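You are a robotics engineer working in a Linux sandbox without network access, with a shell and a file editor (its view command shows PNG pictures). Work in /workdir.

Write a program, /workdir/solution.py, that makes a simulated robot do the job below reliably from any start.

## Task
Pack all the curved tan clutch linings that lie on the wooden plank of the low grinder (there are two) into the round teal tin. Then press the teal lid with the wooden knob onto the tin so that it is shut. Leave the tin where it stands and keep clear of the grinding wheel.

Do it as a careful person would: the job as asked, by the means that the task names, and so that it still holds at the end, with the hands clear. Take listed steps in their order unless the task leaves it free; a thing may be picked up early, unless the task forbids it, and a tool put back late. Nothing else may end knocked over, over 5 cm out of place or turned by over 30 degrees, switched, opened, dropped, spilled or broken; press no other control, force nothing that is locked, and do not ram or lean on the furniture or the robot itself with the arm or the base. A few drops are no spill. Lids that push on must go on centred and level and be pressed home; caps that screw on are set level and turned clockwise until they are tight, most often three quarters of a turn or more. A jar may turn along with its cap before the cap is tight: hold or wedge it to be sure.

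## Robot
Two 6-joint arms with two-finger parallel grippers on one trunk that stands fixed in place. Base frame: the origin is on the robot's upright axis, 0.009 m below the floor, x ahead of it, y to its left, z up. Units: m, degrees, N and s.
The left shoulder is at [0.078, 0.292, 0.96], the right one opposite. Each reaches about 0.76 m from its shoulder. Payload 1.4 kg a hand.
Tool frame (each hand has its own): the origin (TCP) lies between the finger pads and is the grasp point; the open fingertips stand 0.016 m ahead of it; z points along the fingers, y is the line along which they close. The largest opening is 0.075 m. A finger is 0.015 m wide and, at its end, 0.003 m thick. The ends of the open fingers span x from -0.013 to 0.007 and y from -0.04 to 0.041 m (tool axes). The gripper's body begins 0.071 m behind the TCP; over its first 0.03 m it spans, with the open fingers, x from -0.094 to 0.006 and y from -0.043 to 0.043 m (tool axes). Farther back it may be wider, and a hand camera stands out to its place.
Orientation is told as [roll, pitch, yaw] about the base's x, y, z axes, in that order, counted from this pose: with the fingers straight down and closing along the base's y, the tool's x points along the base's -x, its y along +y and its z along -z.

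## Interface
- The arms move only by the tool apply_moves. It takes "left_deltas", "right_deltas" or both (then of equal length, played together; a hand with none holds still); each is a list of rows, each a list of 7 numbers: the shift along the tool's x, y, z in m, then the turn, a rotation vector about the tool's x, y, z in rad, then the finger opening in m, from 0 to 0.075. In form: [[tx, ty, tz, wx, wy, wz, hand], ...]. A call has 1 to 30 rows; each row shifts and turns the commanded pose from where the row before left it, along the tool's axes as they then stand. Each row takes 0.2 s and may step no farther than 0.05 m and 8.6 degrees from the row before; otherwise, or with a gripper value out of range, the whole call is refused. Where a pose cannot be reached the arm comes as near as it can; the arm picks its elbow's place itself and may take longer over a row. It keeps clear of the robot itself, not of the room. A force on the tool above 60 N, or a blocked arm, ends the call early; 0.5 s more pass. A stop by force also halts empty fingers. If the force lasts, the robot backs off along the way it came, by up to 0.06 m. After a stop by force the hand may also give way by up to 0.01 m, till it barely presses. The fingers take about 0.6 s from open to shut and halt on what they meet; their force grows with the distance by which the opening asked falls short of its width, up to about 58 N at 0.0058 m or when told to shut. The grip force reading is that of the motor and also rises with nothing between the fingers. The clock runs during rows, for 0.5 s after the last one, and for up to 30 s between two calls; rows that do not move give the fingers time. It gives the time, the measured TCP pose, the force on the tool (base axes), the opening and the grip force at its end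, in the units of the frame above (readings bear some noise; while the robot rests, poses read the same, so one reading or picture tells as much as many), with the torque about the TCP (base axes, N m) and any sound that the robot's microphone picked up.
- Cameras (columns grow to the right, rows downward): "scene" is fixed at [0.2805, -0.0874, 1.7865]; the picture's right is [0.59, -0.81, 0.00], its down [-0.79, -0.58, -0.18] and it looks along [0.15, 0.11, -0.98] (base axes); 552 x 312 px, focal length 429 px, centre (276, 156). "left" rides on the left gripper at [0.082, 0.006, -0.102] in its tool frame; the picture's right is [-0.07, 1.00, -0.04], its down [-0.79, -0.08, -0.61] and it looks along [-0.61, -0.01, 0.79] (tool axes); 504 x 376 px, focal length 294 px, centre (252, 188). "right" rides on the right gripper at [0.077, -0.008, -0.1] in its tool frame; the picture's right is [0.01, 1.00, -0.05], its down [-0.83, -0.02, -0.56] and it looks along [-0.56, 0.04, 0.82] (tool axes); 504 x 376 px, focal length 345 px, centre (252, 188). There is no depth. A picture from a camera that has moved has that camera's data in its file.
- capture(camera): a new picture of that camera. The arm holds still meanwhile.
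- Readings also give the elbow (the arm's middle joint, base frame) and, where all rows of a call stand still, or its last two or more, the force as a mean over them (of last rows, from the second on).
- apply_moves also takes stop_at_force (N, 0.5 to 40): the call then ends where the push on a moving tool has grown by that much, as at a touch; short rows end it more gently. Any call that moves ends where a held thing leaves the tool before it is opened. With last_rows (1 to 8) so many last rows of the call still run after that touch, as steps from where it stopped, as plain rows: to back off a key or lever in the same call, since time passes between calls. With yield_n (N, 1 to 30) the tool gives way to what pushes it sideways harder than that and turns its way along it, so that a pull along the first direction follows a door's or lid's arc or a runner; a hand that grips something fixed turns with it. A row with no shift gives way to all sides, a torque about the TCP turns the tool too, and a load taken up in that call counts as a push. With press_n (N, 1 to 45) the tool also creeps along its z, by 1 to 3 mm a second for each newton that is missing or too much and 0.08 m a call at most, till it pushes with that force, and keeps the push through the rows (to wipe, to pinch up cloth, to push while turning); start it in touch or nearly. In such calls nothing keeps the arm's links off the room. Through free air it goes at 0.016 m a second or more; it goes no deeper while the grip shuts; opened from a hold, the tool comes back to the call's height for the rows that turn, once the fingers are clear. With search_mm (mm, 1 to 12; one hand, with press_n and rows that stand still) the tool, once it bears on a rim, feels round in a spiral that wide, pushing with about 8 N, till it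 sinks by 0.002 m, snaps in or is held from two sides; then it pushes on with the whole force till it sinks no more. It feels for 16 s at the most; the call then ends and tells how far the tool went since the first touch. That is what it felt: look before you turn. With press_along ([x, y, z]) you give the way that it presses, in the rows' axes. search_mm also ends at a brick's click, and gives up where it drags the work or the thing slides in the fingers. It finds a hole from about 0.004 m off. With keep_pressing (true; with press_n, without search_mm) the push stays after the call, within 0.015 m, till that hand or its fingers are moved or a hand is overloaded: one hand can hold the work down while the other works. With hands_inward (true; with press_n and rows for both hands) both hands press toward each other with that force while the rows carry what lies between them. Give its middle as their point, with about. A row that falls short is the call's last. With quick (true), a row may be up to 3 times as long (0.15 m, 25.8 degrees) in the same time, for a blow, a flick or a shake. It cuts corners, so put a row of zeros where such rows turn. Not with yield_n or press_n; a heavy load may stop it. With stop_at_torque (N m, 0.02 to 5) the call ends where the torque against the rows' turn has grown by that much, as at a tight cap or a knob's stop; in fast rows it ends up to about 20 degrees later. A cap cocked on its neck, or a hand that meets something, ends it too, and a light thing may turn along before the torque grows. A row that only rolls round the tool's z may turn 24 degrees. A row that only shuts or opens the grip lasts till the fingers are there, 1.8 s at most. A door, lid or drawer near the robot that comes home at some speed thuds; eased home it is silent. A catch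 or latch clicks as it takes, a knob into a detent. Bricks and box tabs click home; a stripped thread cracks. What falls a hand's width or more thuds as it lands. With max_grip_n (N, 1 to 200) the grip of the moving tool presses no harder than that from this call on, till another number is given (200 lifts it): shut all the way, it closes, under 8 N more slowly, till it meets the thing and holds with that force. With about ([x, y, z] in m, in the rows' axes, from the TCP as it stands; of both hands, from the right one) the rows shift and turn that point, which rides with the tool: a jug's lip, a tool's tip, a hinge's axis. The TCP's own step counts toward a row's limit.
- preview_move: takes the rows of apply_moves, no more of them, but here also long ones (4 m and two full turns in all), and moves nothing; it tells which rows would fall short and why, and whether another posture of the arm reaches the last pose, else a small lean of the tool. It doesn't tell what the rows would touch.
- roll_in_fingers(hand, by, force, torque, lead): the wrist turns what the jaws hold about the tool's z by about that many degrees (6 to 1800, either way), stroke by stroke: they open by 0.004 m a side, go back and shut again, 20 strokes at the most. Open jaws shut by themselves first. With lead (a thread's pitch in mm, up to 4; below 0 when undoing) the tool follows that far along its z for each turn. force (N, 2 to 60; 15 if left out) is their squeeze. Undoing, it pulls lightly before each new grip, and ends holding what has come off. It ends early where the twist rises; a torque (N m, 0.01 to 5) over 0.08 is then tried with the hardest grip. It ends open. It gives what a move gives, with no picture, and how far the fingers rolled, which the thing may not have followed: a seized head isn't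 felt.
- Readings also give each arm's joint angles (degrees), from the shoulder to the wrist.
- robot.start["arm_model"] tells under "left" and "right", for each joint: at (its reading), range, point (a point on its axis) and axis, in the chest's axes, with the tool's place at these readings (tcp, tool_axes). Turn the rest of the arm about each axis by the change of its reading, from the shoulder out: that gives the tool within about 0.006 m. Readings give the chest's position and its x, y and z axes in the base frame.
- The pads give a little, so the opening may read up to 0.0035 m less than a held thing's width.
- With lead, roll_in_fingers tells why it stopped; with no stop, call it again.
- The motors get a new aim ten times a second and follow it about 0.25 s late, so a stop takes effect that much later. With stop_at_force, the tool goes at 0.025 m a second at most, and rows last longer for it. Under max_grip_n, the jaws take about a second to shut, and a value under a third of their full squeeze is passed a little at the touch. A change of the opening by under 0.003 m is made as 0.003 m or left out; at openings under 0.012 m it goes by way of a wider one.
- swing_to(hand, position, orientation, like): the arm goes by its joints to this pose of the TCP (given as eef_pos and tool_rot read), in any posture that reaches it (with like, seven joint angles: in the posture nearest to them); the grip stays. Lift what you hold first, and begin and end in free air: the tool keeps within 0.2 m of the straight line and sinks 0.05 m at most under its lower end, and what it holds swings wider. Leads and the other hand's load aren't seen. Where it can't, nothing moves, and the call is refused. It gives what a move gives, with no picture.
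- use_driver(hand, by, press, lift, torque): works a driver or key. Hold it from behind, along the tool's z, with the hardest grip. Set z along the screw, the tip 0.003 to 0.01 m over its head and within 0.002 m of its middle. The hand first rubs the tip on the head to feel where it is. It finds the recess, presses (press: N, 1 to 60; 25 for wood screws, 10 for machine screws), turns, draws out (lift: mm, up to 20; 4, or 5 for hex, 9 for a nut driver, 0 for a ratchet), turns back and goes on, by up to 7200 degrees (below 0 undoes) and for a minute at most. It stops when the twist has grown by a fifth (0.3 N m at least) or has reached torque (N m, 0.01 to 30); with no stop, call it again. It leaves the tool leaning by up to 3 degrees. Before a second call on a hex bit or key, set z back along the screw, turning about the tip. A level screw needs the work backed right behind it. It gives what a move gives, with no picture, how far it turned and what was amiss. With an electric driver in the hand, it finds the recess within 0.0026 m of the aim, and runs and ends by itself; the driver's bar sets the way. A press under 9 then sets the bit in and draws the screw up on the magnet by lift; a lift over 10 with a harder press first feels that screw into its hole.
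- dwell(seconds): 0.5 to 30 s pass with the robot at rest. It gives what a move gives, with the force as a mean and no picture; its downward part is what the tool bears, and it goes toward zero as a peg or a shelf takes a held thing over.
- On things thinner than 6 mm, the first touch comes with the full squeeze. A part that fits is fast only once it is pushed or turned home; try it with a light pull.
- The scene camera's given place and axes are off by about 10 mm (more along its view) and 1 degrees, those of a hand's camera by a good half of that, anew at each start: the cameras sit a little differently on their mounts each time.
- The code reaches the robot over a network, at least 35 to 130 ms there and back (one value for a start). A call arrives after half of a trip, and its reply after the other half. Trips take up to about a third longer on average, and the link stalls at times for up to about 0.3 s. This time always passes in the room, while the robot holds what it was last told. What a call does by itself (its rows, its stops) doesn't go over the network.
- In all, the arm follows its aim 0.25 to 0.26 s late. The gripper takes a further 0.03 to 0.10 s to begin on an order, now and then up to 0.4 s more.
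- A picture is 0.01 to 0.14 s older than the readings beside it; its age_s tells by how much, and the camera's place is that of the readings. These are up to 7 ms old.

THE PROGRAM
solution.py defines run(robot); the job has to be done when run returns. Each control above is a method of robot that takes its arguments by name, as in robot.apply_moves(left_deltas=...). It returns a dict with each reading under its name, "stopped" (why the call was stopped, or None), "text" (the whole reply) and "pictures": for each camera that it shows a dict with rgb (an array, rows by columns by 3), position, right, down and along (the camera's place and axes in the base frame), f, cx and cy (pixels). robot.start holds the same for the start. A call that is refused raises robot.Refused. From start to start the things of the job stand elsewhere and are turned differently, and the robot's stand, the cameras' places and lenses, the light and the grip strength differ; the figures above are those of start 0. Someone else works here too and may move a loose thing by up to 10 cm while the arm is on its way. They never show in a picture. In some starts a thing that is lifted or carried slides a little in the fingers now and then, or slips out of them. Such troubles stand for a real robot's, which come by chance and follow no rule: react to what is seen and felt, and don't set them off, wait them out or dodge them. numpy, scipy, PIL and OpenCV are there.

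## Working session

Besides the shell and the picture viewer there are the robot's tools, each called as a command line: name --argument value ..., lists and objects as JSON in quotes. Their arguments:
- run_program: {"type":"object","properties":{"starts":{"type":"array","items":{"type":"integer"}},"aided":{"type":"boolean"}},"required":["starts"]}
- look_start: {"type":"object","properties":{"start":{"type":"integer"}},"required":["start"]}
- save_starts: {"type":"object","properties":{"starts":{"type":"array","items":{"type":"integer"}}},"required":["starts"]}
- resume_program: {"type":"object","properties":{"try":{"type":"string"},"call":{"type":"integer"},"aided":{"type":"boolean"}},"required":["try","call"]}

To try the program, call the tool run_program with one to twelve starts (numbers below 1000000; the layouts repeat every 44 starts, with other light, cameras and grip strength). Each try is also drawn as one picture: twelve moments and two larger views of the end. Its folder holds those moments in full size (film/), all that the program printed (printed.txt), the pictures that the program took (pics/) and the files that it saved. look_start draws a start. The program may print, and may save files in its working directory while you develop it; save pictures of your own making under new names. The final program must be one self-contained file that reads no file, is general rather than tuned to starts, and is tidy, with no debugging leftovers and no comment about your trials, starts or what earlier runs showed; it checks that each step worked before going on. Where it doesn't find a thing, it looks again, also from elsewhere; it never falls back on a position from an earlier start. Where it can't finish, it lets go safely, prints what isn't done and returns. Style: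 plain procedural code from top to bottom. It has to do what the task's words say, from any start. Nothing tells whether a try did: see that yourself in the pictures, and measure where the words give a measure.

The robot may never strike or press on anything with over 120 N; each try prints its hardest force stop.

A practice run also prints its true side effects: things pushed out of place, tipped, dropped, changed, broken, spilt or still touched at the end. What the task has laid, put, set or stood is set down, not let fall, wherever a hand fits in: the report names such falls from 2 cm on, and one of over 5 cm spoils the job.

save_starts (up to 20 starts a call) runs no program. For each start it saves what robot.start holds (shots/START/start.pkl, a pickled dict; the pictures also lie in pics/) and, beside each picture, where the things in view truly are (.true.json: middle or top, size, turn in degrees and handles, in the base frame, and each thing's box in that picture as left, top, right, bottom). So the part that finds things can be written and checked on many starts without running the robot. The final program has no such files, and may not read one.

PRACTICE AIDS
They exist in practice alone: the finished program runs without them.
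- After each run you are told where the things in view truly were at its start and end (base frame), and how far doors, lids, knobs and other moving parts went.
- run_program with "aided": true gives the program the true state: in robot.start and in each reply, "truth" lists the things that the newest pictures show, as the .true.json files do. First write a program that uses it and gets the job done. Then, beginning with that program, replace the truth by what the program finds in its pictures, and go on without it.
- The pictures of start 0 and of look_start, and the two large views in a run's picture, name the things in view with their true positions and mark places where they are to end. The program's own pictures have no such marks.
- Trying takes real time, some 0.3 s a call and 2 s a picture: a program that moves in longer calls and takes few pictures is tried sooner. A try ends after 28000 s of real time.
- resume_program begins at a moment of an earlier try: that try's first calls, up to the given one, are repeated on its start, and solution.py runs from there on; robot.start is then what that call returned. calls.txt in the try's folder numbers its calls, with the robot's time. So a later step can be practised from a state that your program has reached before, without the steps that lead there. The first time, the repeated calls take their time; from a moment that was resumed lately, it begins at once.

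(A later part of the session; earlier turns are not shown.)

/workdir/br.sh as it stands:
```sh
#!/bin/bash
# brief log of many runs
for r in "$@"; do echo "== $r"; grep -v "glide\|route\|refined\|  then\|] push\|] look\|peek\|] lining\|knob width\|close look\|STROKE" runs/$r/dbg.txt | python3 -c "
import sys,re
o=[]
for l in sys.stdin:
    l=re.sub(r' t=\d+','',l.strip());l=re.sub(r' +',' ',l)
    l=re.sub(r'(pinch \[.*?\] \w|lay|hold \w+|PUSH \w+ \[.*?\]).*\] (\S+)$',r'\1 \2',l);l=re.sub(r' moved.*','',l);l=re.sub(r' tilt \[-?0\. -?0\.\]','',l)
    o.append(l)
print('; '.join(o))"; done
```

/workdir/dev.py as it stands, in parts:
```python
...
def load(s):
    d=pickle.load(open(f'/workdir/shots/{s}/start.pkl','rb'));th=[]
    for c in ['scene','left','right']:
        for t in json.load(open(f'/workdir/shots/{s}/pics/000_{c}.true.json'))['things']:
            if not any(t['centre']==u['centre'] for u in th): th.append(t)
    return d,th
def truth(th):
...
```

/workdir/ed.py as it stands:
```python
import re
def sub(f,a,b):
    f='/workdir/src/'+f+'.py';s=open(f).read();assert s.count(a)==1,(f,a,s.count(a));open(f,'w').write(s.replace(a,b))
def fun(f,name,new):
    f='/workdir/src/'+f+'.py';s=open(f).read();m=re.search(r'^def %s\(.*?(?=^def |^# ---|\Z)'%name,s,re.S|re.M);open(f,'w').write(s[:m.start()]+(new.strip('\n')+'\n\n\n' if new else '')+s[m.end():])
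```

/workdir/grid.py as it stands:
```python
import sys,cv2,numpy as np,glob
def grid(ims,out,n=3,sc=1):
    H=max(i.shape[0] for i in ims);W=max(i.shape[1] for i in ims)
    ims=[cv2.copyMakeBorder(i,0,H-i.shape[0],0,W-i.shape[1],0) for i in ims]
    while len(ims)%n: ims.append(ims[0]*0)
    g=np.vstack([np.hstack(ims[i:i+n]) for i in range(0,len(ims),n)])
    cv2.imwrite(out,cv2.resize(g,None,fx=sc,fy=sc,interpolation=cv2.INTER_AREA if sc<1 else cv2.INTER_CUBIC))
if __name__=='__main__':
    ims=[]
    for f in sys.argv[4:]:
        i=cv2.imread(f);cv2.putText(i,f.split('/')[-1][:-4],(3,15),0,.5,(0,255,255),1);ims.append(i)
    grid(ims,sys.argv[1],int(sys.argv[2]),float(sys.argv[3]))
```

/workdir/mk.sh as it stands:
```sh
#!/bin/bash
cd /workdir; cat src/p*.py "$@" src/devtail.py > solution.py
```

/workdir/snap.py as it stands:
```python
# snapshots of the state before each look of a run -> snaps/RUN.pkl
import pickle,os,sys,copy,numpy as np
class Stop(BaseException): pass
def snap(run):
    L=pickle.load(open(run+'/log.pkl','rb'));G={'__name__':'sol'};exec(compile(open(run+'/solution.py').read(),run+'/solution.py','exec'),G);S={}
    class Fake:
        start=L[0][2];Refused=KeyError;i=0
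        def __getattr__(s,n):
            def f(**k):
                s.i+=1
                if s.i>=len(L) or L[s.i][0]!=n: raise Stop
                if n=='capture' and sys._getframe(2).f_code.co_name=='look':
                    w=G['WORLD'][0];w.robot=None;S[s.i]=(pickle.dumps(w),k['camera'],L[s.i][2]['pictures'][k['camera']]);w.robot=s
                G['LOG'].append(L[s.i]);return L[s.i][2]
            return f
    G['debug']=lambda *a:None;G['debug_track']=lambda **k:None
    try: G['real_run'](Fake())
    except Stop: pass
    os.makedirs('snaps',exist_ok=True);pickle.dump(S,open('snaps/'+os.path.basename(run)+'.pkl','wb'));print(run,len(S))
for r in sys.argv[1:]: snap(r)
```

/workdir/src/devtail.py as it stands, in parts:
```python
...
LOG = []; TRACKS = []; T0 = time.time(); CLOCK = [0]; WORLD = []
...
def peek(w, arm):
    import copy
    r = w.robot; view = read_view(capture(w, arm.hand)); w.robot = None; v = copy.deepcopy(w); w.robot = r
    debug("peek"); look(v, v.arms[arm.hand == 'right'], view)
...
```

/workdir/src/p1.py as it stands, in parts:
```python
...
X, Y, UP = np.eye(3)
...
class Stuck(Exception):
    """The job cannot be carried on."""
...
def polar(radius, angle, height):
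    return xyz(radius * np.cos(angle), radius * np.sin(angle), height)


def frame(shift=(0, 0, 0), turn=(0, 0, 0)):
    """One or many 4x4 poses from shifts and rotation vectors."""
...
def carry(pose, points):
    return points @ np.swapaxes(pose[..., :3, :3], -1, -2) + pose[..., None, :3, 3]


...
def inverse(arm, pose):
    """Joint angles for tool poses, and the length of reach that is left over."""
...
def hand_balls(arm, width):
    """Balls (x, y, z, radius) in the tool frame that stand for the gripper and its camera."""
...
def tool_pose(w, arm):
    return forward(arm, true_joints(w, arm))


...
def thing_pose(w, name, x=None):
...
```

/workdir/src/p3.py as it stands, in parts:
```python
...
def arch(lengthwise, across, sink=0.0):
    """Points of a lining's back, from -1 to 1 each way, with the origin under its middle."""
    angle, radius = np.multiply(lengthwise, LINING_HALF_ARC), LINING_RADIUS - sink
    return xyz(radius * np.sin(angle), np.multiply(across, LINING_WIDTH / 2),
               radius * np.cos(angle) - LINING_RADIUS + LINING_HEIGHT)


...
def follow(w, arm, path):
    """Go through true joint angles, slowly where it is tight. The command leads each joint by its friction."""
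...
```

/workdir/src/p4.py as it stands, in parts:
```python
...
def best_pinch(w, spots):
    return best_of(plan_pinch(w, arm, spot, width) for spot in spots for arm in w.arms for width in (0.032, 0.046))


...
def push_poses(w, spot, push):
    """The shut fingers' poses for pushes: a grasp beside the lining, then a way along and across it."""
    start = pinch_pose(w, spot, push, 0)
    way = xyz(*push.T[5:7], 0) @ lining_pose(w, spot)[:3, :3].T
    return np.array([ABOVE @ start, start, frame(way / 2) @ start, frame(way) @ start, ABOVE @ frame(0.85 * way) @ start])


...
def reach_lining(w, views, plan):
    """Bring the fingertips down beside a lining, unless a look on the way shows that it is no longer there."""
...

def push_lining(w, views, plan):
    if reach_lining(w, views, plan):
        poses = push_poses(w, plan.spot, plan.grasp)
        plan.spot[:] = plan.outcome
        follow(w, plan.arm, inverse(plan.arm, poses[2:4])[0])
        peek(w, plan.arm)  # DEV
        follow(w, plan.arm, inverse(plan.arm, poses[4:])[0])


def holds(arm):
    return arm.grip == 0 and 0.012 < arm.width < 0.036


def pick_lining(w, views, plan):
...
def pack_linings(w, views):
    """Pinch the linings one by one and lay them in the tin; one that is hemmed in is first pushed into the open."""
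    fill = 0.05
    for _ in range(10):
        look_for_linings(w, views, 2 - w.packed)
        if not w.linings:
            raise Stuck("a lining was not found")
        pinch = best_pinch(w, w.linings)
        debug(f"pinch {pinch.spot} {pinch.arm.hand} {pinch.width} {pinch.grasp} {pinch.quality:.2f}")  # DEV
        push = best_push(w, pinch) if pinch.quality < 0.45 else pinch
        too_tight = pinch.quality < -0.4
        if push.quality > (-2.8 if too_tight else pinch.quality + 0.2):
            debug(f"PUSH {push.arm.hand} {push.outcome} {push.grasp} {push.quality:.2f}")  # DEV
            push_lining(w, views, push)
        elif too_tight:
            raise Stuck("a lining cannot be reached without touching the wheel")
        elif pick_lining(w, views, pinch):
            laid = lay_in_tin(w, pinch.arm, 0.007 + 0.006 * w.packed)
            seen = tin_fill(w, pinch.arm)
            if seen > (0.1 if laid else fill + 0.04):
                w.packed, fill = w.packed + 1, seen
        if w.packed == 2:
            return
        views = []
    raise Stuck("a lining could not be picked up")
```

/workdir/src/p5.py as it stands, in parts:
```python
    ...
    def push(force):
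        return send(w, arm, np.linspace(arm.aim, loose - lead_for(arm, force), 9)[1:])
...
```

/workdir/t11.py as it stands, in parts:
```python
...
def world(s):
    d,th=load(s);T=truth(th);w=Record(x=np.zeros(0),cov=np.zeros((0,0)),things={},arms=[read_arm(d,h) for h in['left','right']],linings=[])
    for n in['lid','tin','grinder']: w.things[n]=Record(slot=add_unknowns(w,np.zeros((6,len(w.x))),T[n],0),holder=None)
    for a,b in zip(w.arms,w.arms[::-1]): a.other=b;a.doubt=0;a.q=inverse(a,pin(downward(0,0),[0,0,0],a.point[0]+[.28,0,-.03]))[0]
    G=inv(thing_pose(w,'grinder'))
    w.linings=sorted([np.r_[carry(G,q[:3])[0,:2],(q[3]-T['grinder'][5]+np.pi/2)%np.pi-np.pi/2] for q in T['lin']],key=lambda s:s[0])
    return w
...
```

```bash
cd /workdir && ./br.sh 026_start110 026_start106 026_start108 026_start121 026_start98 | cut -c1-900; grep -h "PUSH\|] lining" runs/026_start{106,108,121,98}/dbg.txt | cut -c1-160; for s in 106 108 121 98; do ls runs/026_start$s | grep "^v0[3-6]" | tr '\n' ' ' | sed 's/_right.jpg//g'; echo; done
```

```text
== 026_start110
[12] second search found tin; [12] second search found grinder; [16] pinch [-0.1286 -0.0716 2.8566] r 1.14; [23] width 0.019; [24] lay 1.67; [36] FILL 0.10; [49] pinch [-0.0374 -0.0313 2.4539] r -0.74; [49] PUSH right [-0.0507 -0.0745 3.1911] 0.73; [73] pinch [-0.0523 -0.0743 2.5566] r 1.16; [82] width 0.019; [83] lay 1.51; [93] FILL 0.21; [107] end real 388 s
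== 026_start106
[14] pinch [-0.1366 -0.0665 2.9538] r 0.91; [22] width 0.0191; [23] lay 1.41; [32] FILL 0.11; [36] pinch [-0.0401 -0.0428 2.6524] r -0.24; [36] PUSH right [-0.0436 -0.0702 3.4161] 0.75; [37] HEARD thud, thud; [50] pinch [-0.0453 -0.074 2.743 ] r 0.82; [57] width 0.0186; [58] lay 1.33; [69] FILL 0.22; [69] fit [113.5 30.9 -49.9]; [69] hold left 0.62; [88] fit [-4.3 6.9 24.6] tilt [-7.4 6.5]; [92] second search found lid; [92] fit [-1.7 4.7 14.2] tilt [-5.3 3.7]; [95] fit [ 0.9 -5.2 -7.2] tilt [-4.4 2.5]; [98] fit [ 2.6 -1.1 -8.4] tilt [-6.2 -0.5]; [99] press 5; [100] press 10; [101] press 15; [102] press 20; [103] HEARD snap; [103] press 26; [110] fit [ 0.9 1.6 -13.8] tilt [-0.8 -1.1]; [111] end real 355 s
== 026_start108
[14] pinch [-0.1451 -0.0667 2.8884] r 0.99; [21] width 0.0193; [22] lay 1.39; [31] FILL 0.22; [35] pinch [-0.0404 -0.0263 2.2899] r -0.45; [35] PUSH right [-0.0792 -0.0525 1.9232] 0.20; [43] HEARD thud; [58] end real 222 s
== 026_start121
[14] pinch [-0.1432 -0.0644 2.9159] r 0.92; [21] width 0.0189; [22] lay 1.43; [26] STOPPED stopped in row 8 (right hand): the held thing left the tool; the commanded pose is now the measured one []; [27] BLOCKED [-0.3 -1.2 0.5]; [28] lay 1.48; [28] lay 1.48; [28] lay 1.47; [32] FILL 0.22; [34] second search found grinder; [36] pinch [-0.0336 -0.0457 2.7787] l 0.08; [36] PUSH right [-0.0382 -0.0751 3.1537] 0.72; [49] pinch [-0.0313 -0.0736 2.8356] r 0.62; [57] width 0.0; [63] pinch [-0.0235 -0.0617 2.697 ] r 0.05; [63] PUSH right [-0.0271 -0.0768 3.1486] 0.27; [71] HEARD thud; [86] end real 304 s
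== 026_start98
[14] pinch [-0.1199 -0.0696 2.9425] r 1.17; [22] width 0.019; [23] lay 1.62; [32] FILL 0.21; [36] pinch [-0.0417 -0.0543 2.6919] r 0.24; [36] PUSH right [-0.0465 -0.077 3.2082] 0.74; [44] HEARD thud; [59] end real 228 s
[14 t=28] lining [-0.1366 -0.0665  2.9538] 0.77
[14 t=28] lining [-0.0408 -0.0437  2.663 ] 0.74
[36 t=79] lining [-0.0401 -0.0428  2.6524] 0.74
[36 t=79] PUSH right [-0.0436 -0.0702  3.4161] [-1.7528  1.1243  0.1347  0.0267 -0.0186 -0.014   0.0501  3.1416  0.8619  0.0965  0.0069  0.    ] 0.75
[50 t=126] lining [-0.0453 -0.074   2.743 ] 0.72
[14 t=25] lining [-0.1451 -0.0667  2.8884] 0.79
[14 t=25] lining [-0.0402 -0.0257  2.2979] 0.68
[35 t=70] lining [-0.0404 -0.0263  2.2899] 0.72
[35 t=70] PUSH right [-0.0792 -0.0525  1.9232] [-0.3665  0.6018 -0.7125  0.0079 -0.0165 -0.022   0.0607  0.      0.979  -0.1902  0.0009  0.    ] 0.20
[48 t=107] lining [-0.0241  0.1299  3.0536] 0.27
[51 t=117] lining [0.0563 0.1767 3.0529] 0.28
[54 t=127] lining [ 0.0569 -0.0578  1.4902] 0.35
[57 t=138] lining [ 0.0567 -0.0577  1.5013] 0.35
[14 t=24] lining [-0.1432 -0.0644  2.9159] 0.78
[14 t=24] lining [-0.0346 -0.0448  2.7944] 0.72
[36 t=72] lining [-0.0336 -0.0457  2.7787] 0.72
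[36 t=72] PUSH right [-0.0382 -0.0751  3.1537] [-1.7084  1.0848 -0.1968  0.0213 -0.0205 -0.0146  0.0392  3.1416  0.8389  0.1808  0.0082  0.    ] 0.72
[49 t=108] lining [-0.0313 -0.0736  2.8356] 0.72
[63 t=135] lining [-0.0235 -0.0617  2.697 ] 0.68
[63 t=135] PUSH right [-0.0271 -0.0768  3.1486] [-1.1119  0.7937 -0.5991  0.0233 -0.018  -0.001   0.0342  3.1416  0.8439  0.1611  0.0125  0.    ] 0.27
[76 t=169] lining [-0.0431  0.1215  1.68  ] 0.28
[79 t=179] lining [-0.0435  0.122   1.6645] 0.31
[82 t=190] lining [0.0276 0.1317 2.9924] 0.29
[85 t=201] lining [ 0.0827 -0.0816  0.0989] 0.37
[14 t=25] lining [-0.1199 -0.0696  2.9425] 0.79
[14 t=25] lining [-0.0423 -0.0539  2.7032] 0.73
[36 t=70] lining [-0.0417 -0.0543  2.6919] 0.72
[36 t=70] PUSH right [-0.0465 -0.077   3.2082] [-1.7023  0.9975 -0.1846  0.0216 -0.0202 -0.0043  0.043   3.1416  0.7971  0.1537  0.0067  0.    ] 0.74
[49 t=110] lining [0.0235 0.1173 1.7797] 0.33
[52 t=120] lining [-0.0243  0.1381  3.1677] 0.33
[55 t=132] lining [0.0236 0.1178 1.7735] 0.31
[58 t=145] lining [-0.0245  0.1376  0.025 ] 0.30
v032 v034 v036 v038 v040 v043 v048 v050 v052 v054 v056 v058 v061 v064 v069 
v031 v033 v035 v037 v039 v042 v046 v048 v051_left.jpg v054 v057_left.jpg 
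v032 v034 v036 v038 v040 v043 v047 v049 v052 v054 v056 v061 v063 v065 v067 
v032 v034 v036 v038 v040 v043 v047 v049 v052_left.jpg v055 v058_left.jpg 
```

```bash
cd /workdir && python3 grid.py /tmp/g.png 4 0.8 runs/026_start108/v0{35,39,42,46}_right.jpg runs/026_start98/v0{36,40,43,47}_right.jpg runs/026_start121/v0{49,56,63,70}_right.jpg runs/026_start106/v0{32,36,43,50}_right.jpg
```

```text
(no output)
```

View /tmp/g.png

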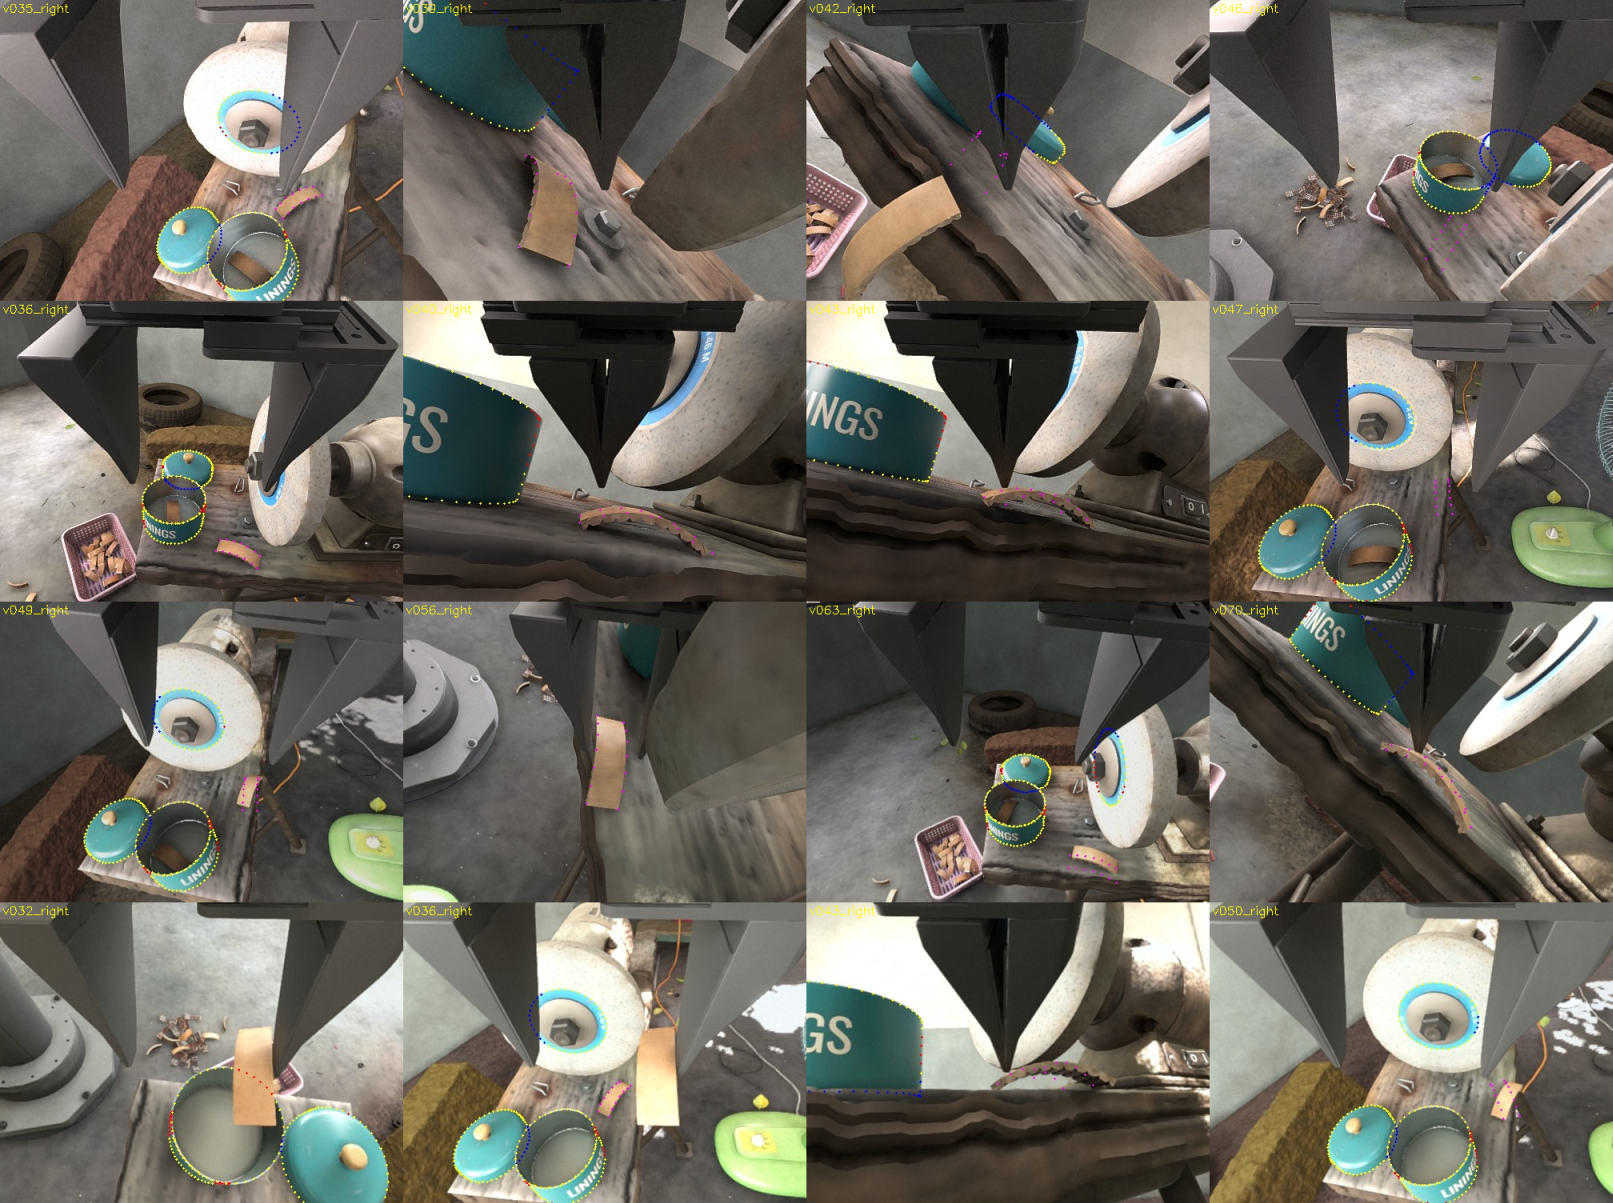

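```bash
cd /workdir && ls runs/026_start106 runs/026_start110 | grep "^v0[23]" | tr '\n' ' '; sed -n '/^\[21 /,/^\[32 /p' runs/026_start106/dbg.txt | cut -c1-140; python3 grid.py /tmp/g.png 4 0.8 $(ls runs/026_start106/v02[1-9]*) $(ls runs/026_start110/v0{2[4-9],3[0-6]}*)
```

```text
v021_right.jpg v023_right.jpg v025_right.jpg v027_right.jpg v032_right.jpg v034_right.jpg v036_right.jpg v038_right.jpg v020_right.jpg v022_right.jpg v024_right.jpg v027_right.jpg v031_right.jpg v036_right.jpg v038_right.jpg [21 t=45] peek
[21 t=45] look right ['tin'] hand shift [-0.4  0.1  0.2] tin:0.98/41/0.19
[22 t=47] width 0.0191
[23 t=47] peek
[23 t=47] look right ['tin'] hand shift [-0.4 -0.   0.2] tin:0.78/54/0.22 rim:0.35/23/1.02
[23 t=47] lay [-0.0777  0.5224  0.0874 -0.0025  0.0009  0.0274] 1.41
[23 t=47] route 4 2 enough 2.0 got 2.0 ends 0.8 1.8
[25 t=53] look right ['grinder', 'lid', 'tin'] hand shift [-0.   1.4 -3.3] grinder:0.95/19/0.18 tin:0.78/43/0.25 lid:0.36/22/0.94 rim:0.49/3
[25 t=53]   glide [ 1.  -0.3  1.9] 1.2
[25 t=53]   glide [  1.   -0.3 -55.1] 1.2
[26 t=56]   glide [ 0.3  0.5 -0.9] 0.2
[27 t=56] peek
[27 t=56] look right ['tin'] hand shift [ 0.6  0.5 -1.3] tin:0.82/64/0.35 rim:0.67/27/0.80
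[28 t=58]   glide [ 0.4 -0.4 56.1] 0.3
[29 t=60]   glide [2.5 2.8 3.9] 0.6
[29 t=60] route 1 1 enough 2.0 got 3.4 ends 3.4 7.0
[32 t=68] look right ['lid', 'tin'] hand shift [ 1.4 -1.9 -3.6] tin:0.52/64/0.37 lid:0.95/43/0.19 rim:0.81/40/0.31
```

View /tmp/g.png

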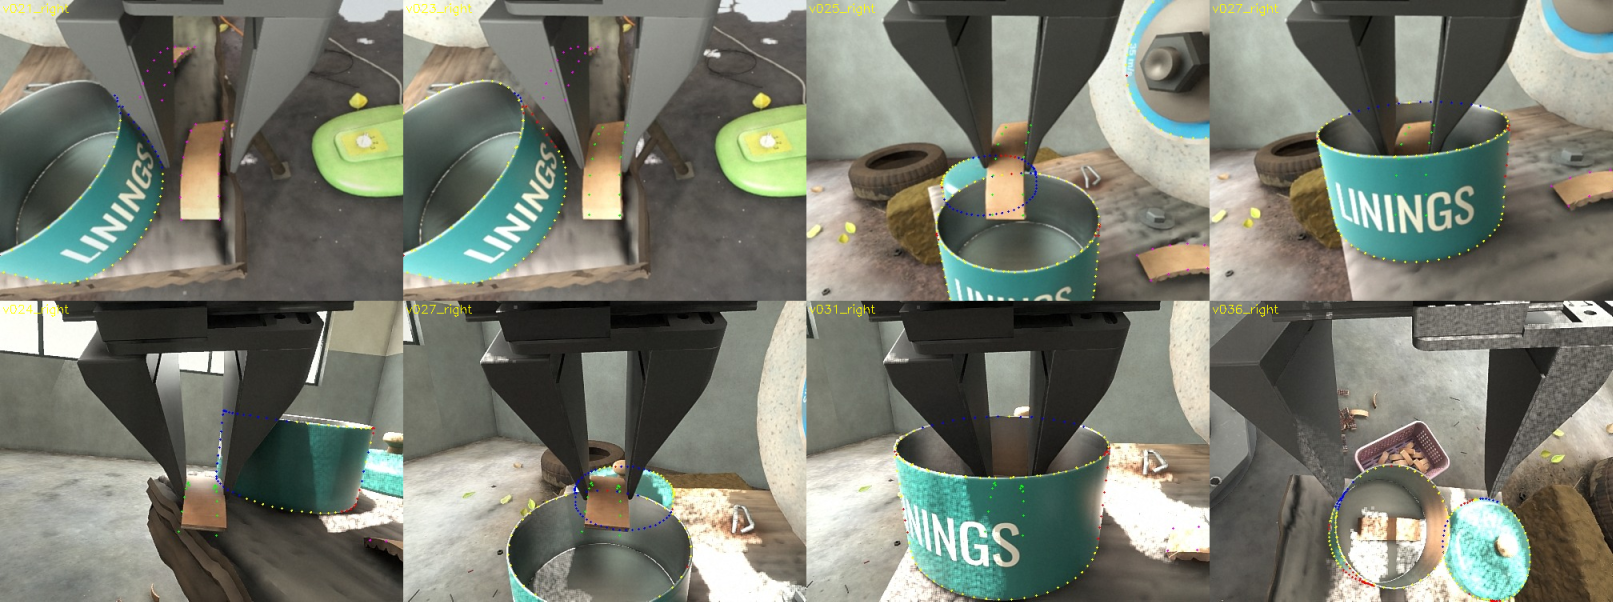

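```bash
cd /workdir && cat dev.py | head -40; cp src/p4.py /tmp/p4.keep; cat > e2.py <<'E'
from ed import *
fun('p4','push_lining','''
def push_lining(w, views, plan):
    if reach_lining(w, views, plan):
        poses = push_poses(w, plan.spot, plan.grasp)
        rec = []
        for s in np.linspace(0, 0.85, 8):
            if s: follow(w, plan.arm, inverse(plan.arm, np.array([poses[1] * (1 - s) + poses[3] * s]))[0])
            peek(w, plan.arm)
            rec.append((inv(thing_pose(w, "grinder")) @ tool_pose(w, plan.arm), LOG[-1][2].get("truth")))
        pickle.dump((plan.spot, plan.grasp, rec, hand_balls(plan.arm, 0), LOG[0][2].get("truth")), open("push.pkl", "wb"))
        follow(w, plan.arm, inverse(plan.arm, poses[4:])[0])
        raise Stuck("test")
''')
sub('p4','''        pinch = best_pinch(w, w.linings)
''','''        pinch = best_pinch(w, [max(w.linings, key=lambda s: s[0])])
''')
E
python3 e2.py && ./mk.sh; cp /tmp/p4.keep src/p4.py
```

```text
import glob,pickle,json,os,sys,time
def debug_track(**k): pass
def debug(*a): pass
for f_ in sorted(glob.glob('/workdir/src/p*.py')): exec(compile(open(f_).read(),f_,'exec'))
np.set_printoptions(precision=4,suppress=True,linewidth=200)
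STARTS=sorted(int(x) for x in os.listdir('/workdir/shots'))
def load(s):
    d=pickle.load(open(f'/workdir/shots/{s}/start.pkl','rb'));th=[]
    for c in ['scene','left','right']:
        for t in json.load(open(f'/workdir/shots/{s}/pics/000_{c}.true.json'))['things']:
            if not any(t['centre']==u['centre'] for u in th): th.append(t)
    return d,th
def truth(th):
    tin=[t for t in th if t['name']=='packing tin'][0];a=np.radians(tin['yaw']+31.4);u=polar(1,a,0);v=np.cross(UP,u)
    o=np.r_[tin['centre'][:2],tin['foot_top_z'][0]]
    r=dict(tin=np.r_[o,0,0,0],lid=np.r_[o+.0225*u+.115*v,0,0,0],grinder=np.r_[o+.137*u-.009*v,0,0,a],lin=[])
    for t in th:
        if t['name']=='lid': r['lid'][:3]=np.r_[t['centre'][:2],t['foot_top_z'][0]]
        if t['name']=='low grinder wheel': r['grinder'][:2]=t['pivot'][:2]
        if t['name']=='clutch lining': r['lin'].append(np.r_[t['centre'][:2],t['foot_top_z'][0],np.radians(t['yaw'])])
    return r
def montage(ims,out,n):
    h=max(i.shape[0] for i in ims);w=max(i.shape[1] for i in ims);M=np.zeros((h*((len(ims)+n-1)//n),w*n,3),'u1')
    for k,i in enumerate(ims): M[k//n*h:k//n*h+i.shape[0],k%n*w:k%n*w+i.shape[1]]=i
    cv2.imwrite(out,M)
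def jac(arm,q):
    P=forward(arm,q);Q=forward(arm,q+1e-5*np.eye(6))
    return np.hstack([(Q-P)[:,:3,3],turn_of(Q@inv(P))]).T/1e-5
def plot(panels,out,W=1300,H=170):
    ims=[]
    for P in panels:
        P=np.array(P);im=np.full((H,W,3),255,'u1');lo,hi=P.min(),P.max();Y=lambda v:H-6-(v-lo)/(hi-lo+1e-9)*(H-12)
        cv2.line(im,(0,int(Y(0))),(W,int(Y(0))),(200,200,200));cv2.line(im,(0,H-1),(W,H-1),(0,0,0))
        for p,c in zip(P,[(0,0,0),(0,0,255),(255,0,0),(0,160,0),(200,0,200),(0,160,200)]):
            pts=np.int32(np.column_stack([np.linspace(50,W-5,len(p)),Y(p)]));cv2.polylines(im,[pts],False,c,1,16)
            for q in pts: cv2.circle(im,q.tolist(),2,c,-1)
        cv2.putText(im,'%.2f'%hi,(0,12),0,.4,(0,0,0));cv2.putText(im,'%.2f'%lo,(0,H-5),0,.4,(0,0,0));ims.append(im)
    cv2.imwrite(out,np.vstack(ims))
```

run_program --starts '[22,18,20,9]' --aided true

```text
start 22: the program ran to its end; ended at 71 s after 37 calls; force stops 0; side effects: plank lining on the floor; picture: runs/027_start22/film.png
truly, at the start (base frame, m): clutch lining middle [0.552, -0.123, 0.555], turned 81.0 degrees; packing tin middle [0.536, -0.016, 0.573], turned -91.0 degrees; clutch lining middle [0.473, -0.064, 0.555], turned -76.0 degrees; low grinder wheel middle [0.687, -0.294, 0.673], turned to -0.0 degrees (shut 0.0, open 360.0); lid middle [0.646, 0.022, 0.57], turned -91.0 degrees
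truly, at the end (base frame, m): 
truly, parts that move: low grinder wheel turns from 0 (shut) to 360 (open) degrees: -0 at the start, -0 to -0 on the way, -0 at the end; fan rotor turns from 0 (shut) to 360 (open) degrees: 0 at the start, 0 to 0 on the way, 0 at the end; low grinder switch turns from -12 (shut) to 12 (open) degrees: -12 at the start, -12 to -12 on the way, -12 at the end
Not done: test. 0 of 2 linings are packed and the tin is not shut.

start 18: the program ran to its end; ended at 71 s after 37 calls; force stops 0; side effects: none; picture: runs/027_start18/film.png
truly, at the start (base frame, m): clutch lining middle [0.541, -0.161, 0.55], turned -92.0 degrees; packing tin middle [0.545, -0.05, 0.569], turned -95.0 degrees; clutch lining middle [0.479, -0.085, 0.55], turned -75.0 degrees; low grinder wheel middle [0.677, -0.338, 0.669], turned to -0.0 degrees (shut 0.0, open 360.0); lid middle [0.657, -0.019, 0.566], turned -95.0 degrees
truly, at the end (base frame, m): clutch lining middle [0.507, -0.165, 0.55], turned -87.0 degrees; packing tin middle [0.545, -0.05, 0.569], turned -95.0 degrees; clutch lining middle [0.479, -0.085, 0.55], turned -75.0 degrees; low grinder wheel middle [0.677, -0.338, 0.669], turned to -0.0 degrees (shut 0.0, open 360.0); low grinder switch middle [0.63, -0.375, 0.581], turned to -12.0 degrees (shut -12.0, open 12.0)
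truly, parts that move: low grinder wheel turns from 0 (shut) to 360 (open) degrees: -0 at the start, -0 to -0 on the way, -0 at the end; low grinder switch turns from -12 (shut) to 12 (open) degrees: -12 at the start, -12 to -12 on the way, -12 at the end
Not done: test. 0 of 2 linings are packed and the tin is not shut.

start 20: the program ran to its end; ended at 75 s after 40 calls; force stops 0; side effects: plank lining on the floor; picture: runs/027_start20/film.png
truly, at the start (base frame, m): clutch lining middle [0.576, -0.1, 0.564], turned 74.0 degrees; packing tin middle [0.553, 0.002, 0.583], turned -89.0 degrees; clutch lining middle [0.486, -0.033, 0.564], turned -72.0 degrees; lid middle [0.662, 0.044, 0.579], turned -89.0 degrees; low grinder wheel middle [0.716, -0.27, 0.683], turned to -0.0 degrees (shut 0.0, open 360.0)
truly, at the end (base frame, m): clutch lining middle [0.129, -0.3, 0.014], turned 147.0 degrees; packing tin middle [0.554, 0.002, 0.583], turned -88.0 degrees; clutch lining middle [0.486, -0.033, 0.564], turned -72.0 degrees; fan rotor middle [0.218, -0.484, 0.543], turned to 0.0 degrees (shut 0.0, open 360.0); low grinder wheel middle [0.716, -0.27, 0.683], turned to -0.0 degrees (shut 0.0, open 360.0); low grinder switch middle [0.672, -0.312, 0.595], turned to -12.0 degrees (shut -12.0, open 12.0)
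truly, parts that move: low grinder wheel turns from 0 (shut) to 360 (open) degrees: -0 at the start, -0 to -0 on the way, -0 at the end; fan rotor turns from 0 (shut) to 360 (open) degrees: 0 at the start, 0 to 0 on the way, 0 at the end; low grinder switch turns from -12 (shut) to 12 (open) degrees: -12 at the start, -12 to -12 on the way, -12 at the end
Not done: test. 0 of 2 linings are packed and the tin is not shut.

start 9: the program ran to its end; ended at 71 s after 37 calls; force stops 0; side effects: none; picture: runs/027_start9/film.png
truly, at the start (base frame, m): clutch lining middle [0.585, -0.033, 0.551], turned -87.0 degrees; packing tin middle [0.562, 0.062, 0.569], turned -88.0 degrees; clutch lining middle [0.504, 0.005, 0.551], turned -75.0 degrees; low grinder wheel middle [0.729, -0.207, 0.67], turned to -0.0 degrees (shut 0.0, open 360.0); low grinder switch middle [0.686, -0.25, 0.582], turned to -12.0 degrees (shut -12.0, open 12.0); lid middle [0.67, 0.107, 0.566], turned -88.0 degrees
truly, at the end (base frame, m): clutch lining middle [0.567, -0.061, 0.551], turned -84.0 degrees; packing tin middle [0.562, 0.062, 0.569], turned -88.0 degrees; clutch lining middle [0.504, 0.005, 0.551], turned -75.0 degrees; fan rotor middle [0.235, -0.429, 0.53], turned to 0.0 degrees (shut 0.0, open 360.0)
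truly, parts that move: low grinder wheel turns from 0 (shut) to 360 (open) degrees: -0 at the start, -0 to -0 on the way, -0 at the end; low grinder switch turns from -12 (shut) to 12 (open) degrees: -12 at the start, -12 to -12 on the way, -12 at the end; fan rotor turns from 0 (shut) to 360 (open) degrees: 0 at the start, 0 to 0 on the way, 0 at the end
Not done: test. 0 of 2 linings are packed and the tin is not shut.
```

```bash
cd /workdir && cat > t37.py <<'E'
from dev import *
np.set_printoptions(precision=1)
for r in sys.argv[1:]:
    spot,g,rec,balls,T0=pickle.load(open(f'runs/{r}/push.pkl','rb'));G=truth(T0)['grinder'];Gi=inv(frame(G[:3],G[3:]))
    print(r,spot*[1000,1000,57.3],np.degrees(g[:3]),g[3:7]*1000)
    last=None
    for P,th in rec:
        L=[(carry(Gi,np.array(t['centre']))[0],np.radians(t['yaw'])-G[5],t['foot_top_z']) for t in th if t['name']=='clutch lining']
        L=[l for l in L if l[0][0]>-.105]
        tip=carry(P,np.array([0,0,.016]))[0]
        s=f"  tip {tip*1000}"
        if L:
            c,a,ft=L[0];a=(a-spot[2]+np.pi/2)%np.pi-np.pi/2+spot[2];Li=inv(frame(c*[1,1,0],a*UP));B=carry(Li@P,balls[:,:3])
            pts=arch(np.linspace(-1,1,61)[:,None],np.linspace(-1,1,11)).reshape(-1,3);D=cdist(B,pts);i,j=np.unravel_index(D.argmin(),D.shape)
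            s+=f" lining {c*1000} {np.degrees(a):.0f} tip in lining {carry(Li,tip)[0]*1000} nearest {D.min()*1000:.1f} at {pts[j]*1000} ball {balls[i,:3]*1000}"
        print(s)
E
python3 t37.py 027_start22 027_start18 027_start20 027_start9
```

```text
027_start22 [-36.8 -30.9 141.2] [-57.8  59.5 -25.7] [ 25.2 -18.2 -22.4  64.2]
  tip [-41.    5.9  13.1] lining [-36.6 -30.7   7. ] 142 tip in lining [ 26.2 -25.9  13.1] nearest 5.5 at [ 21.4 -10.    8.6] ball [5.  3.8 4. ]
  tip [-43.9   1.   14.8] lining [-36.4 -34.3   7. ] 141 tip in lining [ 28.2 -22.5  14.8] nearest 6.9 at [ 22.4 -10.    8.2] ball [5.  3.8 4. ]
  tip [-46.5  -7.8  15.1] lining [-38.2 -41.4   7. ] 142 tip in lining [ 27.4 -21.2  15.1] nearest 6.2 at [ 22.4 -10.    8.2] ball [5.  3.  9.5]
  tip [-50.  -15.4  15.2] lining [-40.4 -47.    7. ] 142 tip in lining [ 27.2 -18.7  15.2] nearest 5.4 at [ 22.4 -10.    8.2] ball [5.  3.  9.5]
  tip [-52.9 -23.1  14.8] lining [-43.  -53.6   7. ] 143 tip in lining [ 26.4 -18.2  14.8] nearest 4.7 at [ 22.4 -10.    8.2] ball [5.  3.  9.5]
  tip [-56.5 -31.2  15.7] lining [-46.2 -61.    7. ] 144 tip in lining [ 25.9 -17.9  15.7] nearest 5.4 at [ 21.4 -10.    8.6] ball [5.  3.  9.5]
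  tip [-58.8 -38.1  14.1] lining [-47.  -66.3   7. ] 145 tip in lining [ 25.9 -16.2  14.1] nearest 3.9 at [ 23.4 -10.    7.7] ball [ 5.   2.1 15. ]
  tip [-61.3 -47.8  14.7] lining [ -60.  -112.1  -75. ] 123 tip in lining [ 54.8 -33.5  14.7] nearest 19.7 at [ 30.9 -10.    3.3] ball [ 5.   5.4 -7. ]
027_start18 [-41.3 -43.3 151.7] [-62.7  45.2 -29.6] [ 14.9 -22.8  -4.3  53.3]
  tip [-41.6 -10.8  10.9] lining [-39.2 -43.    6. ] 152 tip in lining [ 17.4 -27.2  10.9] nearest 4.9 at [ 16.2 -10.   10.5] ball [5.  3.8 4. ]
  tip [-43.3 -17.4  10.8] lining [-39.2 -45.3   6. ] 152 tip in lining [ 16.9 -22.6  10.8] nearest 2.8 at [ 16.2 -10.   10.5] ball [5.  3.8 4. ]
  tip [-45.2 -21.3  11.6] lining [-40.6 -48.    6. ] 152 tip in lining [ 16.7 -21.2  11.6] nearest 2.7 at [ 15.2 -10.   10.8] ball [5.  3.  9.5]
  tip [-47.9 -26.9  13.1] lining [-42.3 -51.6   6. ] 152 tip in lining [ 16.7 -19.   13.1] nearest 1.7 at [ 15.2 -10.   10.8] ball [5.  3.  9.5]
  tip [-51.3 -33.   13.5] lining [-45.  -56.9   6. ] 152 tip in lining [ 16.9 -18.   13.5] nearest 2.3 at [ 15.2 -10.   10.8] ball [5.  3.  9.5]
  tip [-52.4 -36.8  13.5] lining [-45.4 -60.1   6. ] 153 tip in lining [ 16.9 -17.4  13.5] nearest 2.3 at [15.2 -8.  10.8] ball [5.  3.  9.5]
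  tip [-56.5 -43.5  13.9] lining [-49.  -67.2   6. ] 155 tip in lining [ 17.  -18.2  13.9] nearest 2.7 at [ 15.2 -10.   10.8] ball [5.  3.  9.5]
  tip [-59.7 -50.1  13.4] lining [-51.2 -73.9   6. ] 156 tip in lining [ 17.5 -18.3  13.4] nearest 2.4 at [ 16.2 -10.   10.5] ball [5.  3.  9.5]
027_start20 [-39.4 -26.2 131.1] [  4.   21.9 -46.4] [  7.5 -16.6 -24.6  54.6]
  tip [-29.9  -0.2  13. ] lining [-39.1 -26.1   6. ] 132 tip in lining [ 13.3 -24.1  13. ] nearest 6.4 at [  3.3 -10.   12.9] ball [5.  3.8 4. ]
  tip [-31.4  -5.8  12.5] lining [-39.1 -26.1   6. ] 132 tip in lining [ 10.1 -19.2  12.5] nearest 2.9 at [  0. -10.  13.] ball [5.  3.8 4. ]
  tip [-35.6 -13.8  12.3] lining [-41.8 -30.3   6. ] 132 tip in lining [  8.3 -15.6  12.3] nearest 1.0 at [  1.1 -10.   13. ] ball [5.  3.  9.5]
  tip [-37.6 -21.1  12.7] lining [-44.1 -35.9   6. ] 132 tip in lining [  6.8 -14.7  12.7] nearest 0.6 at [ -1.1 -10.   13. ] ball [5.  3.  9.5]
  tip [-40.3 -27.6  12.7] lining [-46.  -40.7   6. ] 132 tip in lining [  6.  -12.9  12.7] nearest 0.4 at [-1.1 -8.  13. ] ball [5.  3.  9.5]
  tip [-43.3 -33.2  13.1] lining [-48.3 -46.3   6. ] 132 tip in lining [  6.4 -12.4  13.1] nearest 0.8 at [-1.1 -8.  13. ] ball [5.  3.  9.5]
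  tip [-47.  -40.2  13.2] lining [-52.1 -52.2   6. ] 132 tip in lining [  5.6 -11.8  13.2] nearest 1.2 at [-2.2 -8.  13. ] ball [5.  3.  9.5]
  tip [-48.6 -47.9  13.4] lining [-54.2 -59.2   6. ] 132 tip in lining [  4.8 -11.7  13.4] nearest 1.5 at [-2.2 -8.  13. ] ball [5.  3.  9.5]
027_start9 [-45.1 -23.6 151.8] [-57.9  61.3 -20.2] [ 25.2 -12.3 -24.1  57.9]
  tip [-60.8   5.8  11.9] lining [-44.8 -24.4   7. ] 150 tip in lining [ 29.1 -17.9  11.9] nearest 3.2 at [ 25.3 -10.    6.7] ball [5.  3.  9.5]
  tip [-62.9   0.6  13.9] lining [-44.2 -27.1   7. ] 150 tip in lining [ 30.2 -14.4  13.9] nearest 4.4 at [ 27.2 -10.    5.6] ball [ 5.   2.1 15. ]
  tip [-60.7  -8.9  12.8] lining [-41.4 -37.4   7. ] 151 tip in lining [ 30.8 -15.3  12.8] nearest 4.2 at [ 28.2 -10.    5.1] ball [ 5.   2.1 15. ]
  tip [-62.  -17.2  11.6] lining [-36.4 -44.3   7. ] 152 tip in lining [ 35.4 -11.6  11.6] nearest 4.5 at [ 28.2 -10.    5.1] ball [ 5.  -2.1 15. ]
  tip [-64.  -24.8  11.7] lining [-36.7 -46.5   7. ] 152 tip in lining [34.4 -6.1 11.7] nearest 4.1 at [28.2 -6.   5.1] ball [ 5.  -2.1 15. ]
  tip [-63.8 -31.9  11.8] lining [-34.7 -49.    7. ] 152 tip in lining [33.7 -1.2 11.8] nearest 3.8 at [27.2  0.   5.6] ball [ 5.  -2.1 15. ]
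  tip [-64.2 -39.7  12.4] lining [-33.3 -52.3   7. ] 153 tip in lining [33.2  3.  12.4] nearest 4.1 at [26.3  4.   6.2] ball [ 5.  -2.1 15. ]
  tip [-66.1 -46.6  11.5] lining [-31.3 -54.8   7. ] 153 tip in lining [34.6  8.7 11.5] nearest 4.0 at [28.2 10.   5.1] ball [ 5.  -2.1 15. ]
```

```bash
cd /workdir && ./mk.sh && cat > t38.py <<'E'
from t11 import *
for s in map(int,sys.argv[1:]):
    w=world(s);spot=w.linings[1];h=spot[2]%np.pi;n=polar(1,h+np.pi/2,0);a=polar(1,h,0)
    print(s,(spot*[1000,1000,57.3]).round())
    for d in (0,.01,.02,.03,.04):
        row=f'  across {d*1000:3.0f}:'
        for k in (-.4,0,.4):
            sp=spot+n*d+a*d*k;w.linings=[sp];p=best_pinch(w,[sp]);foot=sp[1]-.031*abs(np.sin(h))
            row+=f" ({sp[0]*1000:4.0f},{sp[1]*1000:4.0f} foot{foot*1000:4.0f}) {p.quality:5.2f} {p.arm.hand[0]}{p.width*1000:.0f} psi{np.degrees(p.grasp[0]):5.0f} th{np.degrees(p.grasp[1]):3.0f} |"
            if not d: break
        print(row)
E
export OMP_NUM_THREADS=1; python3 t38.py 20 22 25 > /tmp/a & python3 t38.py 9 18 33 > /tmp/b; wait; cat /tmp/a /tmp/b
```

```text
20 [-39. -26. -48.]
  across   0: ( -39, -26 foot -49) -0.50 r32 psi  128 th 65 |
  across  10: ( -44, -36 foot -59) -0.22 r46 psi  126 th 68 | ( -47, -33 foot -56) -0.15 r32 psi  134 th 55 | ( -49, -30 foot -53) -0.11 r46 psi  129 th 67 |
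  across  20: ( -49, -45 foot -69) -0.02 r46 psi  131 th 57 | ( -54, -39 foot -63)  0.12 r46 psi  134 th 63 | ( -59, -33 foot -57)  0.22 r46 psi  136 th 65 |
  across  30: ( -54, -55 foot -78)  0.64 r32 psi -181 th  8 | ( -62, -46 foot -69)  0.79 r32 psi  180 th 16 | ( -69, -37 foot -60)  0.87 r32 psi  176 th 24 |
  across  40: ( -58, -65 foot -88)  0.86 r32 psi -181 th 12 | ( -69, -53 foot -76)  1.03 r32 psi  178 th 20 | ( -80, -41 foot -64)  1.06 r32 psi -181 th 25 |
22 [-37. -31. -39.]
  across   0: ( -37, -31 foot -50) -0.85 r46 psi   72 th 75 |
  across  10: ( -40, -41 foot -61) -0.44 r46 psi   66 th 65 | ( -43, -38 foot -58) -0.37 r46 psi  118 th 62 | ( -46, -36 foot -56) -0.42 r32 psi  129 th 53 |
  across  20: ( -43, -51 foot -71) -0.22 r32 psi   45 th 47 | ( -49, -46 foot -66)  0.38 r32 psi  170 th 11 | ( -55, -41 foot -61)  0.47 r32 psi  170 th 13 |
  across  30: ( -46, -62 foot -81)  0.69 r32 psi  178 th  3 | ( -56, -54 foot -74)  0.78 r32 psi  173 th 10 | ( -65, -46 foot -66)  0.84 r32 psi  169 th 17 |
  across  40: ( -50, -72 foot -91)  0.95 r32 psi  180 th  2 | ( -62, -62 foot -81)  1.07 r46 psi  175 th  9 | ( -74, -51 foot -71)  1.20 r46 psi  171 th 16 |
25 [-31.  61. -60.]
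  across   0: ( -31,  61 foot  34) -1.18 r32 psi  135 th 46 |
  across  10: ( -38,  53 foot  26) -1.21 r46 psi  115 th 50 | ( -40,  56 foot  29) -1.00 r32 psi  123 th 40 | ( -42,  60 foot  33) -0.85 r32 psi  127 th 40 |
  across  20: ( -44,  44 foot  17) -1.01 r32 psi  168 th 14 | ( -48,  51 foot  24) -0.86 r32 psi  126 th 37 | ( -52,  58 foot  31) -0.42 r32 psi  157 th 21 |
  across  30: ( -51,  36 foot   9) -1.27 r32 psi  117 th 36 | ( -57,  46 foot  19) -0.47 r32 psi  167 th 17 | ( -63,  57 foot  30) -0.36 r32 psi  166 th 19 |
  across  40: ( -58,  28 foot   1) -1.02 r32 psi  175 th  9 | ( -66,  41 foot  14) -0.59 r32 psi  167 th 17 | ( -74,  55 foot  28) -0.51 r32 psi  149 th 25 |
9 [-45. -24. -30.]
  across   0: ( -45, -24 foot -40) -0.54 r46 psi  108 th 70 |
  across  10: ( -46, -35 foot -51) -0.31 l32 psi   25 th 49 | ( -50, -33 foot -49) -0.29 l32 psi   26 th 49 | ( -53, -31 foot -47) -0.32 l32 psi   22 th 49 |
  across  20: ( -48, -46 foot -61)  0.16 l32 psi   21 th 47 | ( -55, -42 foot -57)  0.24 l32 psi   16 th 45 | ( -62, -38 foot -53)  0.23 l32 psi   16 th 45 |
  across  30: ( -50, -56 foot -72)  0.37 l46 psi   28 th 48 | ( -60, -50 foot -66)  0.47 l32 psi   14 th 43 | ( -70, -44 foot -60)  0.52 r32 psi  169 th 25 |
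  across  40: ( -51, -67 foot -83)  0.70 l46 psi   19 th 46 | ( -65, -59 foot -75)  0.74 l46 psi   14 th 44 | ( -79, -51 foot -66)  0.89 r46 psi  166 th 27 |
18 [-39. -43. -28.]
  across   0: ( -39, -43 foot -58) -0.19 r32 psi   30 th 49 |
  across  10: ( -40, -54 foot -68)  0.04 r46 psi   52 th 61 | ( -44, -52 foot -67)  0.27 r32 psi  164 th  5 | ( -48, -50 foot -65)  0.36 r32 psi  165 th  8 |
  across  20: ( -42, -64 foot -79)  0.62 r32 psi  171 th  0 | ( -49, -61 foot -75)  0.69 r32 psi  169 th  3 | ( -56, -57 foot -72)  0.72 r32 psi  168 th  6 |
  across  30: ( -43, -75 foot -90)  0.91 r32 psi  178 th -5 | ( -53, -69 foot -84)  1.04 r46 psi  172 th  1 | ( -64, -64 foot -78)  1.16 r46 psi  168 th  7 |
  across  40: ( -44, -86 foot-101)  1.21 r46 psi -180 th -6 | ( -58, -78 foot -93)  1.25 r46 psi  172 th  3 | ( -72, -71 foot -85)  1.27 r46 psi  170 th  8 |
33 [-33. -45. -20.]
  across   0: ( -33, -45 foot -56)  0.02 r46 psi   50 th 67 |
  across  10: ( -33, -56 foot -67)  0.26 r46 psi   44 th 63 | ( -37, -54 foot -65)  0.24 r46 psi   44 th 62 | ( -41, -53 foot -64)  0.32 l32 psi   15 th 48 |
  across  20: ( -33, -67 foot -77)  0.47 r46 psi   40 th 61 | ( -40, -64 foot -75)  0.54 l32 psi   14 th 47 | ( -48, -61 foot -72)  0.77 l46 psi   25 th 46 |
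  across  30: ( -32, -77 foot -88)  0.76 r46 psi   34 th 54 | ( -44, -73 foot -84)  0.83 l46 psi   14 th 47 | ( -55, -69 foot -80)  1.05 l46 psi   23 th 45 |
  across  40: ( -32, -88 foot -99)  0.92 r46 psi   31 th 54 | ( -47, -83 foot -93)  1.08 l46 psi   14 th 46 | ( -62, -77 foot -88)  1.21 l46 psi    4 th 45 |
```

```bash
cd /workdir && export OMP_NUM_THREADS=1; ls snaps; (python3 snap.py runs/026_start{110,106,111,108} > /tmp/a 2>&1 &  python3 snap.py runs/026_start{121,107,97,98} > /tmp/b 2>&1; wait); cat /tmp/a /tmp/b; cat t31.py | head -30
```

```text
010_start3.pkl
010_start7.pkl
016_start0.pkl
016_start22.pkl
016_start7.pkl
017_start21.pkl
017_start40.pkl
017_start9.pkl
022_start49.pkl
022_start50.pkl
022_start54.pkl
022_start57.pkl
022_start58.pkl
022_start75.pkl
Not done: a lining was not found. 1 of 2 linings are packed and the tin is not shut.
runs/026_start110 30
Both linings are in the tin and its lid is pressed home.
runs/026_start106 29
Both linings are in the tin and its lid is pressed home.
runs/026_start111 27
Not done: a lining was not found. 1 of 2 linings are packed and the tin is not shut.
runs/026_start108 17
Not done: a lining was not found. 1 of 2 linings are packed and the tin is not shut.
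runs/026_start121 25
Both linings are in the tin and its lid is pressed home.
runs/026_start107 27
Both linings are in the tin and its lid is pressed home.
runs/026_start97 32
Not done: a lining was not found. 1 of 2 linings are packed and the tin is not shut.
runs/026_start98 17
import sys,pickle,cv2,numpy as np
import solution as S
from solution import *
S.debug=lambda *a:None
ims=[]
for spec in sys.argv[1:]:
    r,i=spec.split(':');w,hand,pic=pickle.load(open(f'snaps/{r}.pkl','rb'))[int(i)];w=pickle.loads(w)
    S.TRACKS.clear();view=look(w,w.arms[hand=='right'],read_view(pic))
    T=[t for t in S.TRACKS if t['name']=='lid'][0];c=T['pixels'].mean(0).astype(int);K=5;R=60
    print(spec,view.found,[(t['name'],round(t['share'],2)) for t in S.TRACKS])
    M=np.array([[-K,0,K*(c[0]+R)],[0,-K,K*(c[1]+R*.6)]],float)
    row=[]
    for src in (pic['rgb'][...,::-1],np.dstack([np.uint8(view.teal*255)]*3)):
        im=cv2.warpAffine(np.ascontiguousarray(src),M,(2*R*K,int(1.4*R*K)))
        j=0
        for p,n,g,v,u in zip(T['pixels'],T['normals'],T['gaps'],T['visible'],T['use']):
            a=(M@np.r_[p,1]).astype(int);cv2.circle(im,a.tolist(),2,(0,255,255) if u else (0,0,255) if v else (255,0,0),-1)
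            if u: cv2.line(im,a.tolist(),(M@np.r_[p+n*g,1]).astype(int).tolist(),(255,0,255),1)
        row.append(im)
    ims.append(np.vstack(row))
cv2.imwrite('g.jpg',np.hstack(ims))
```

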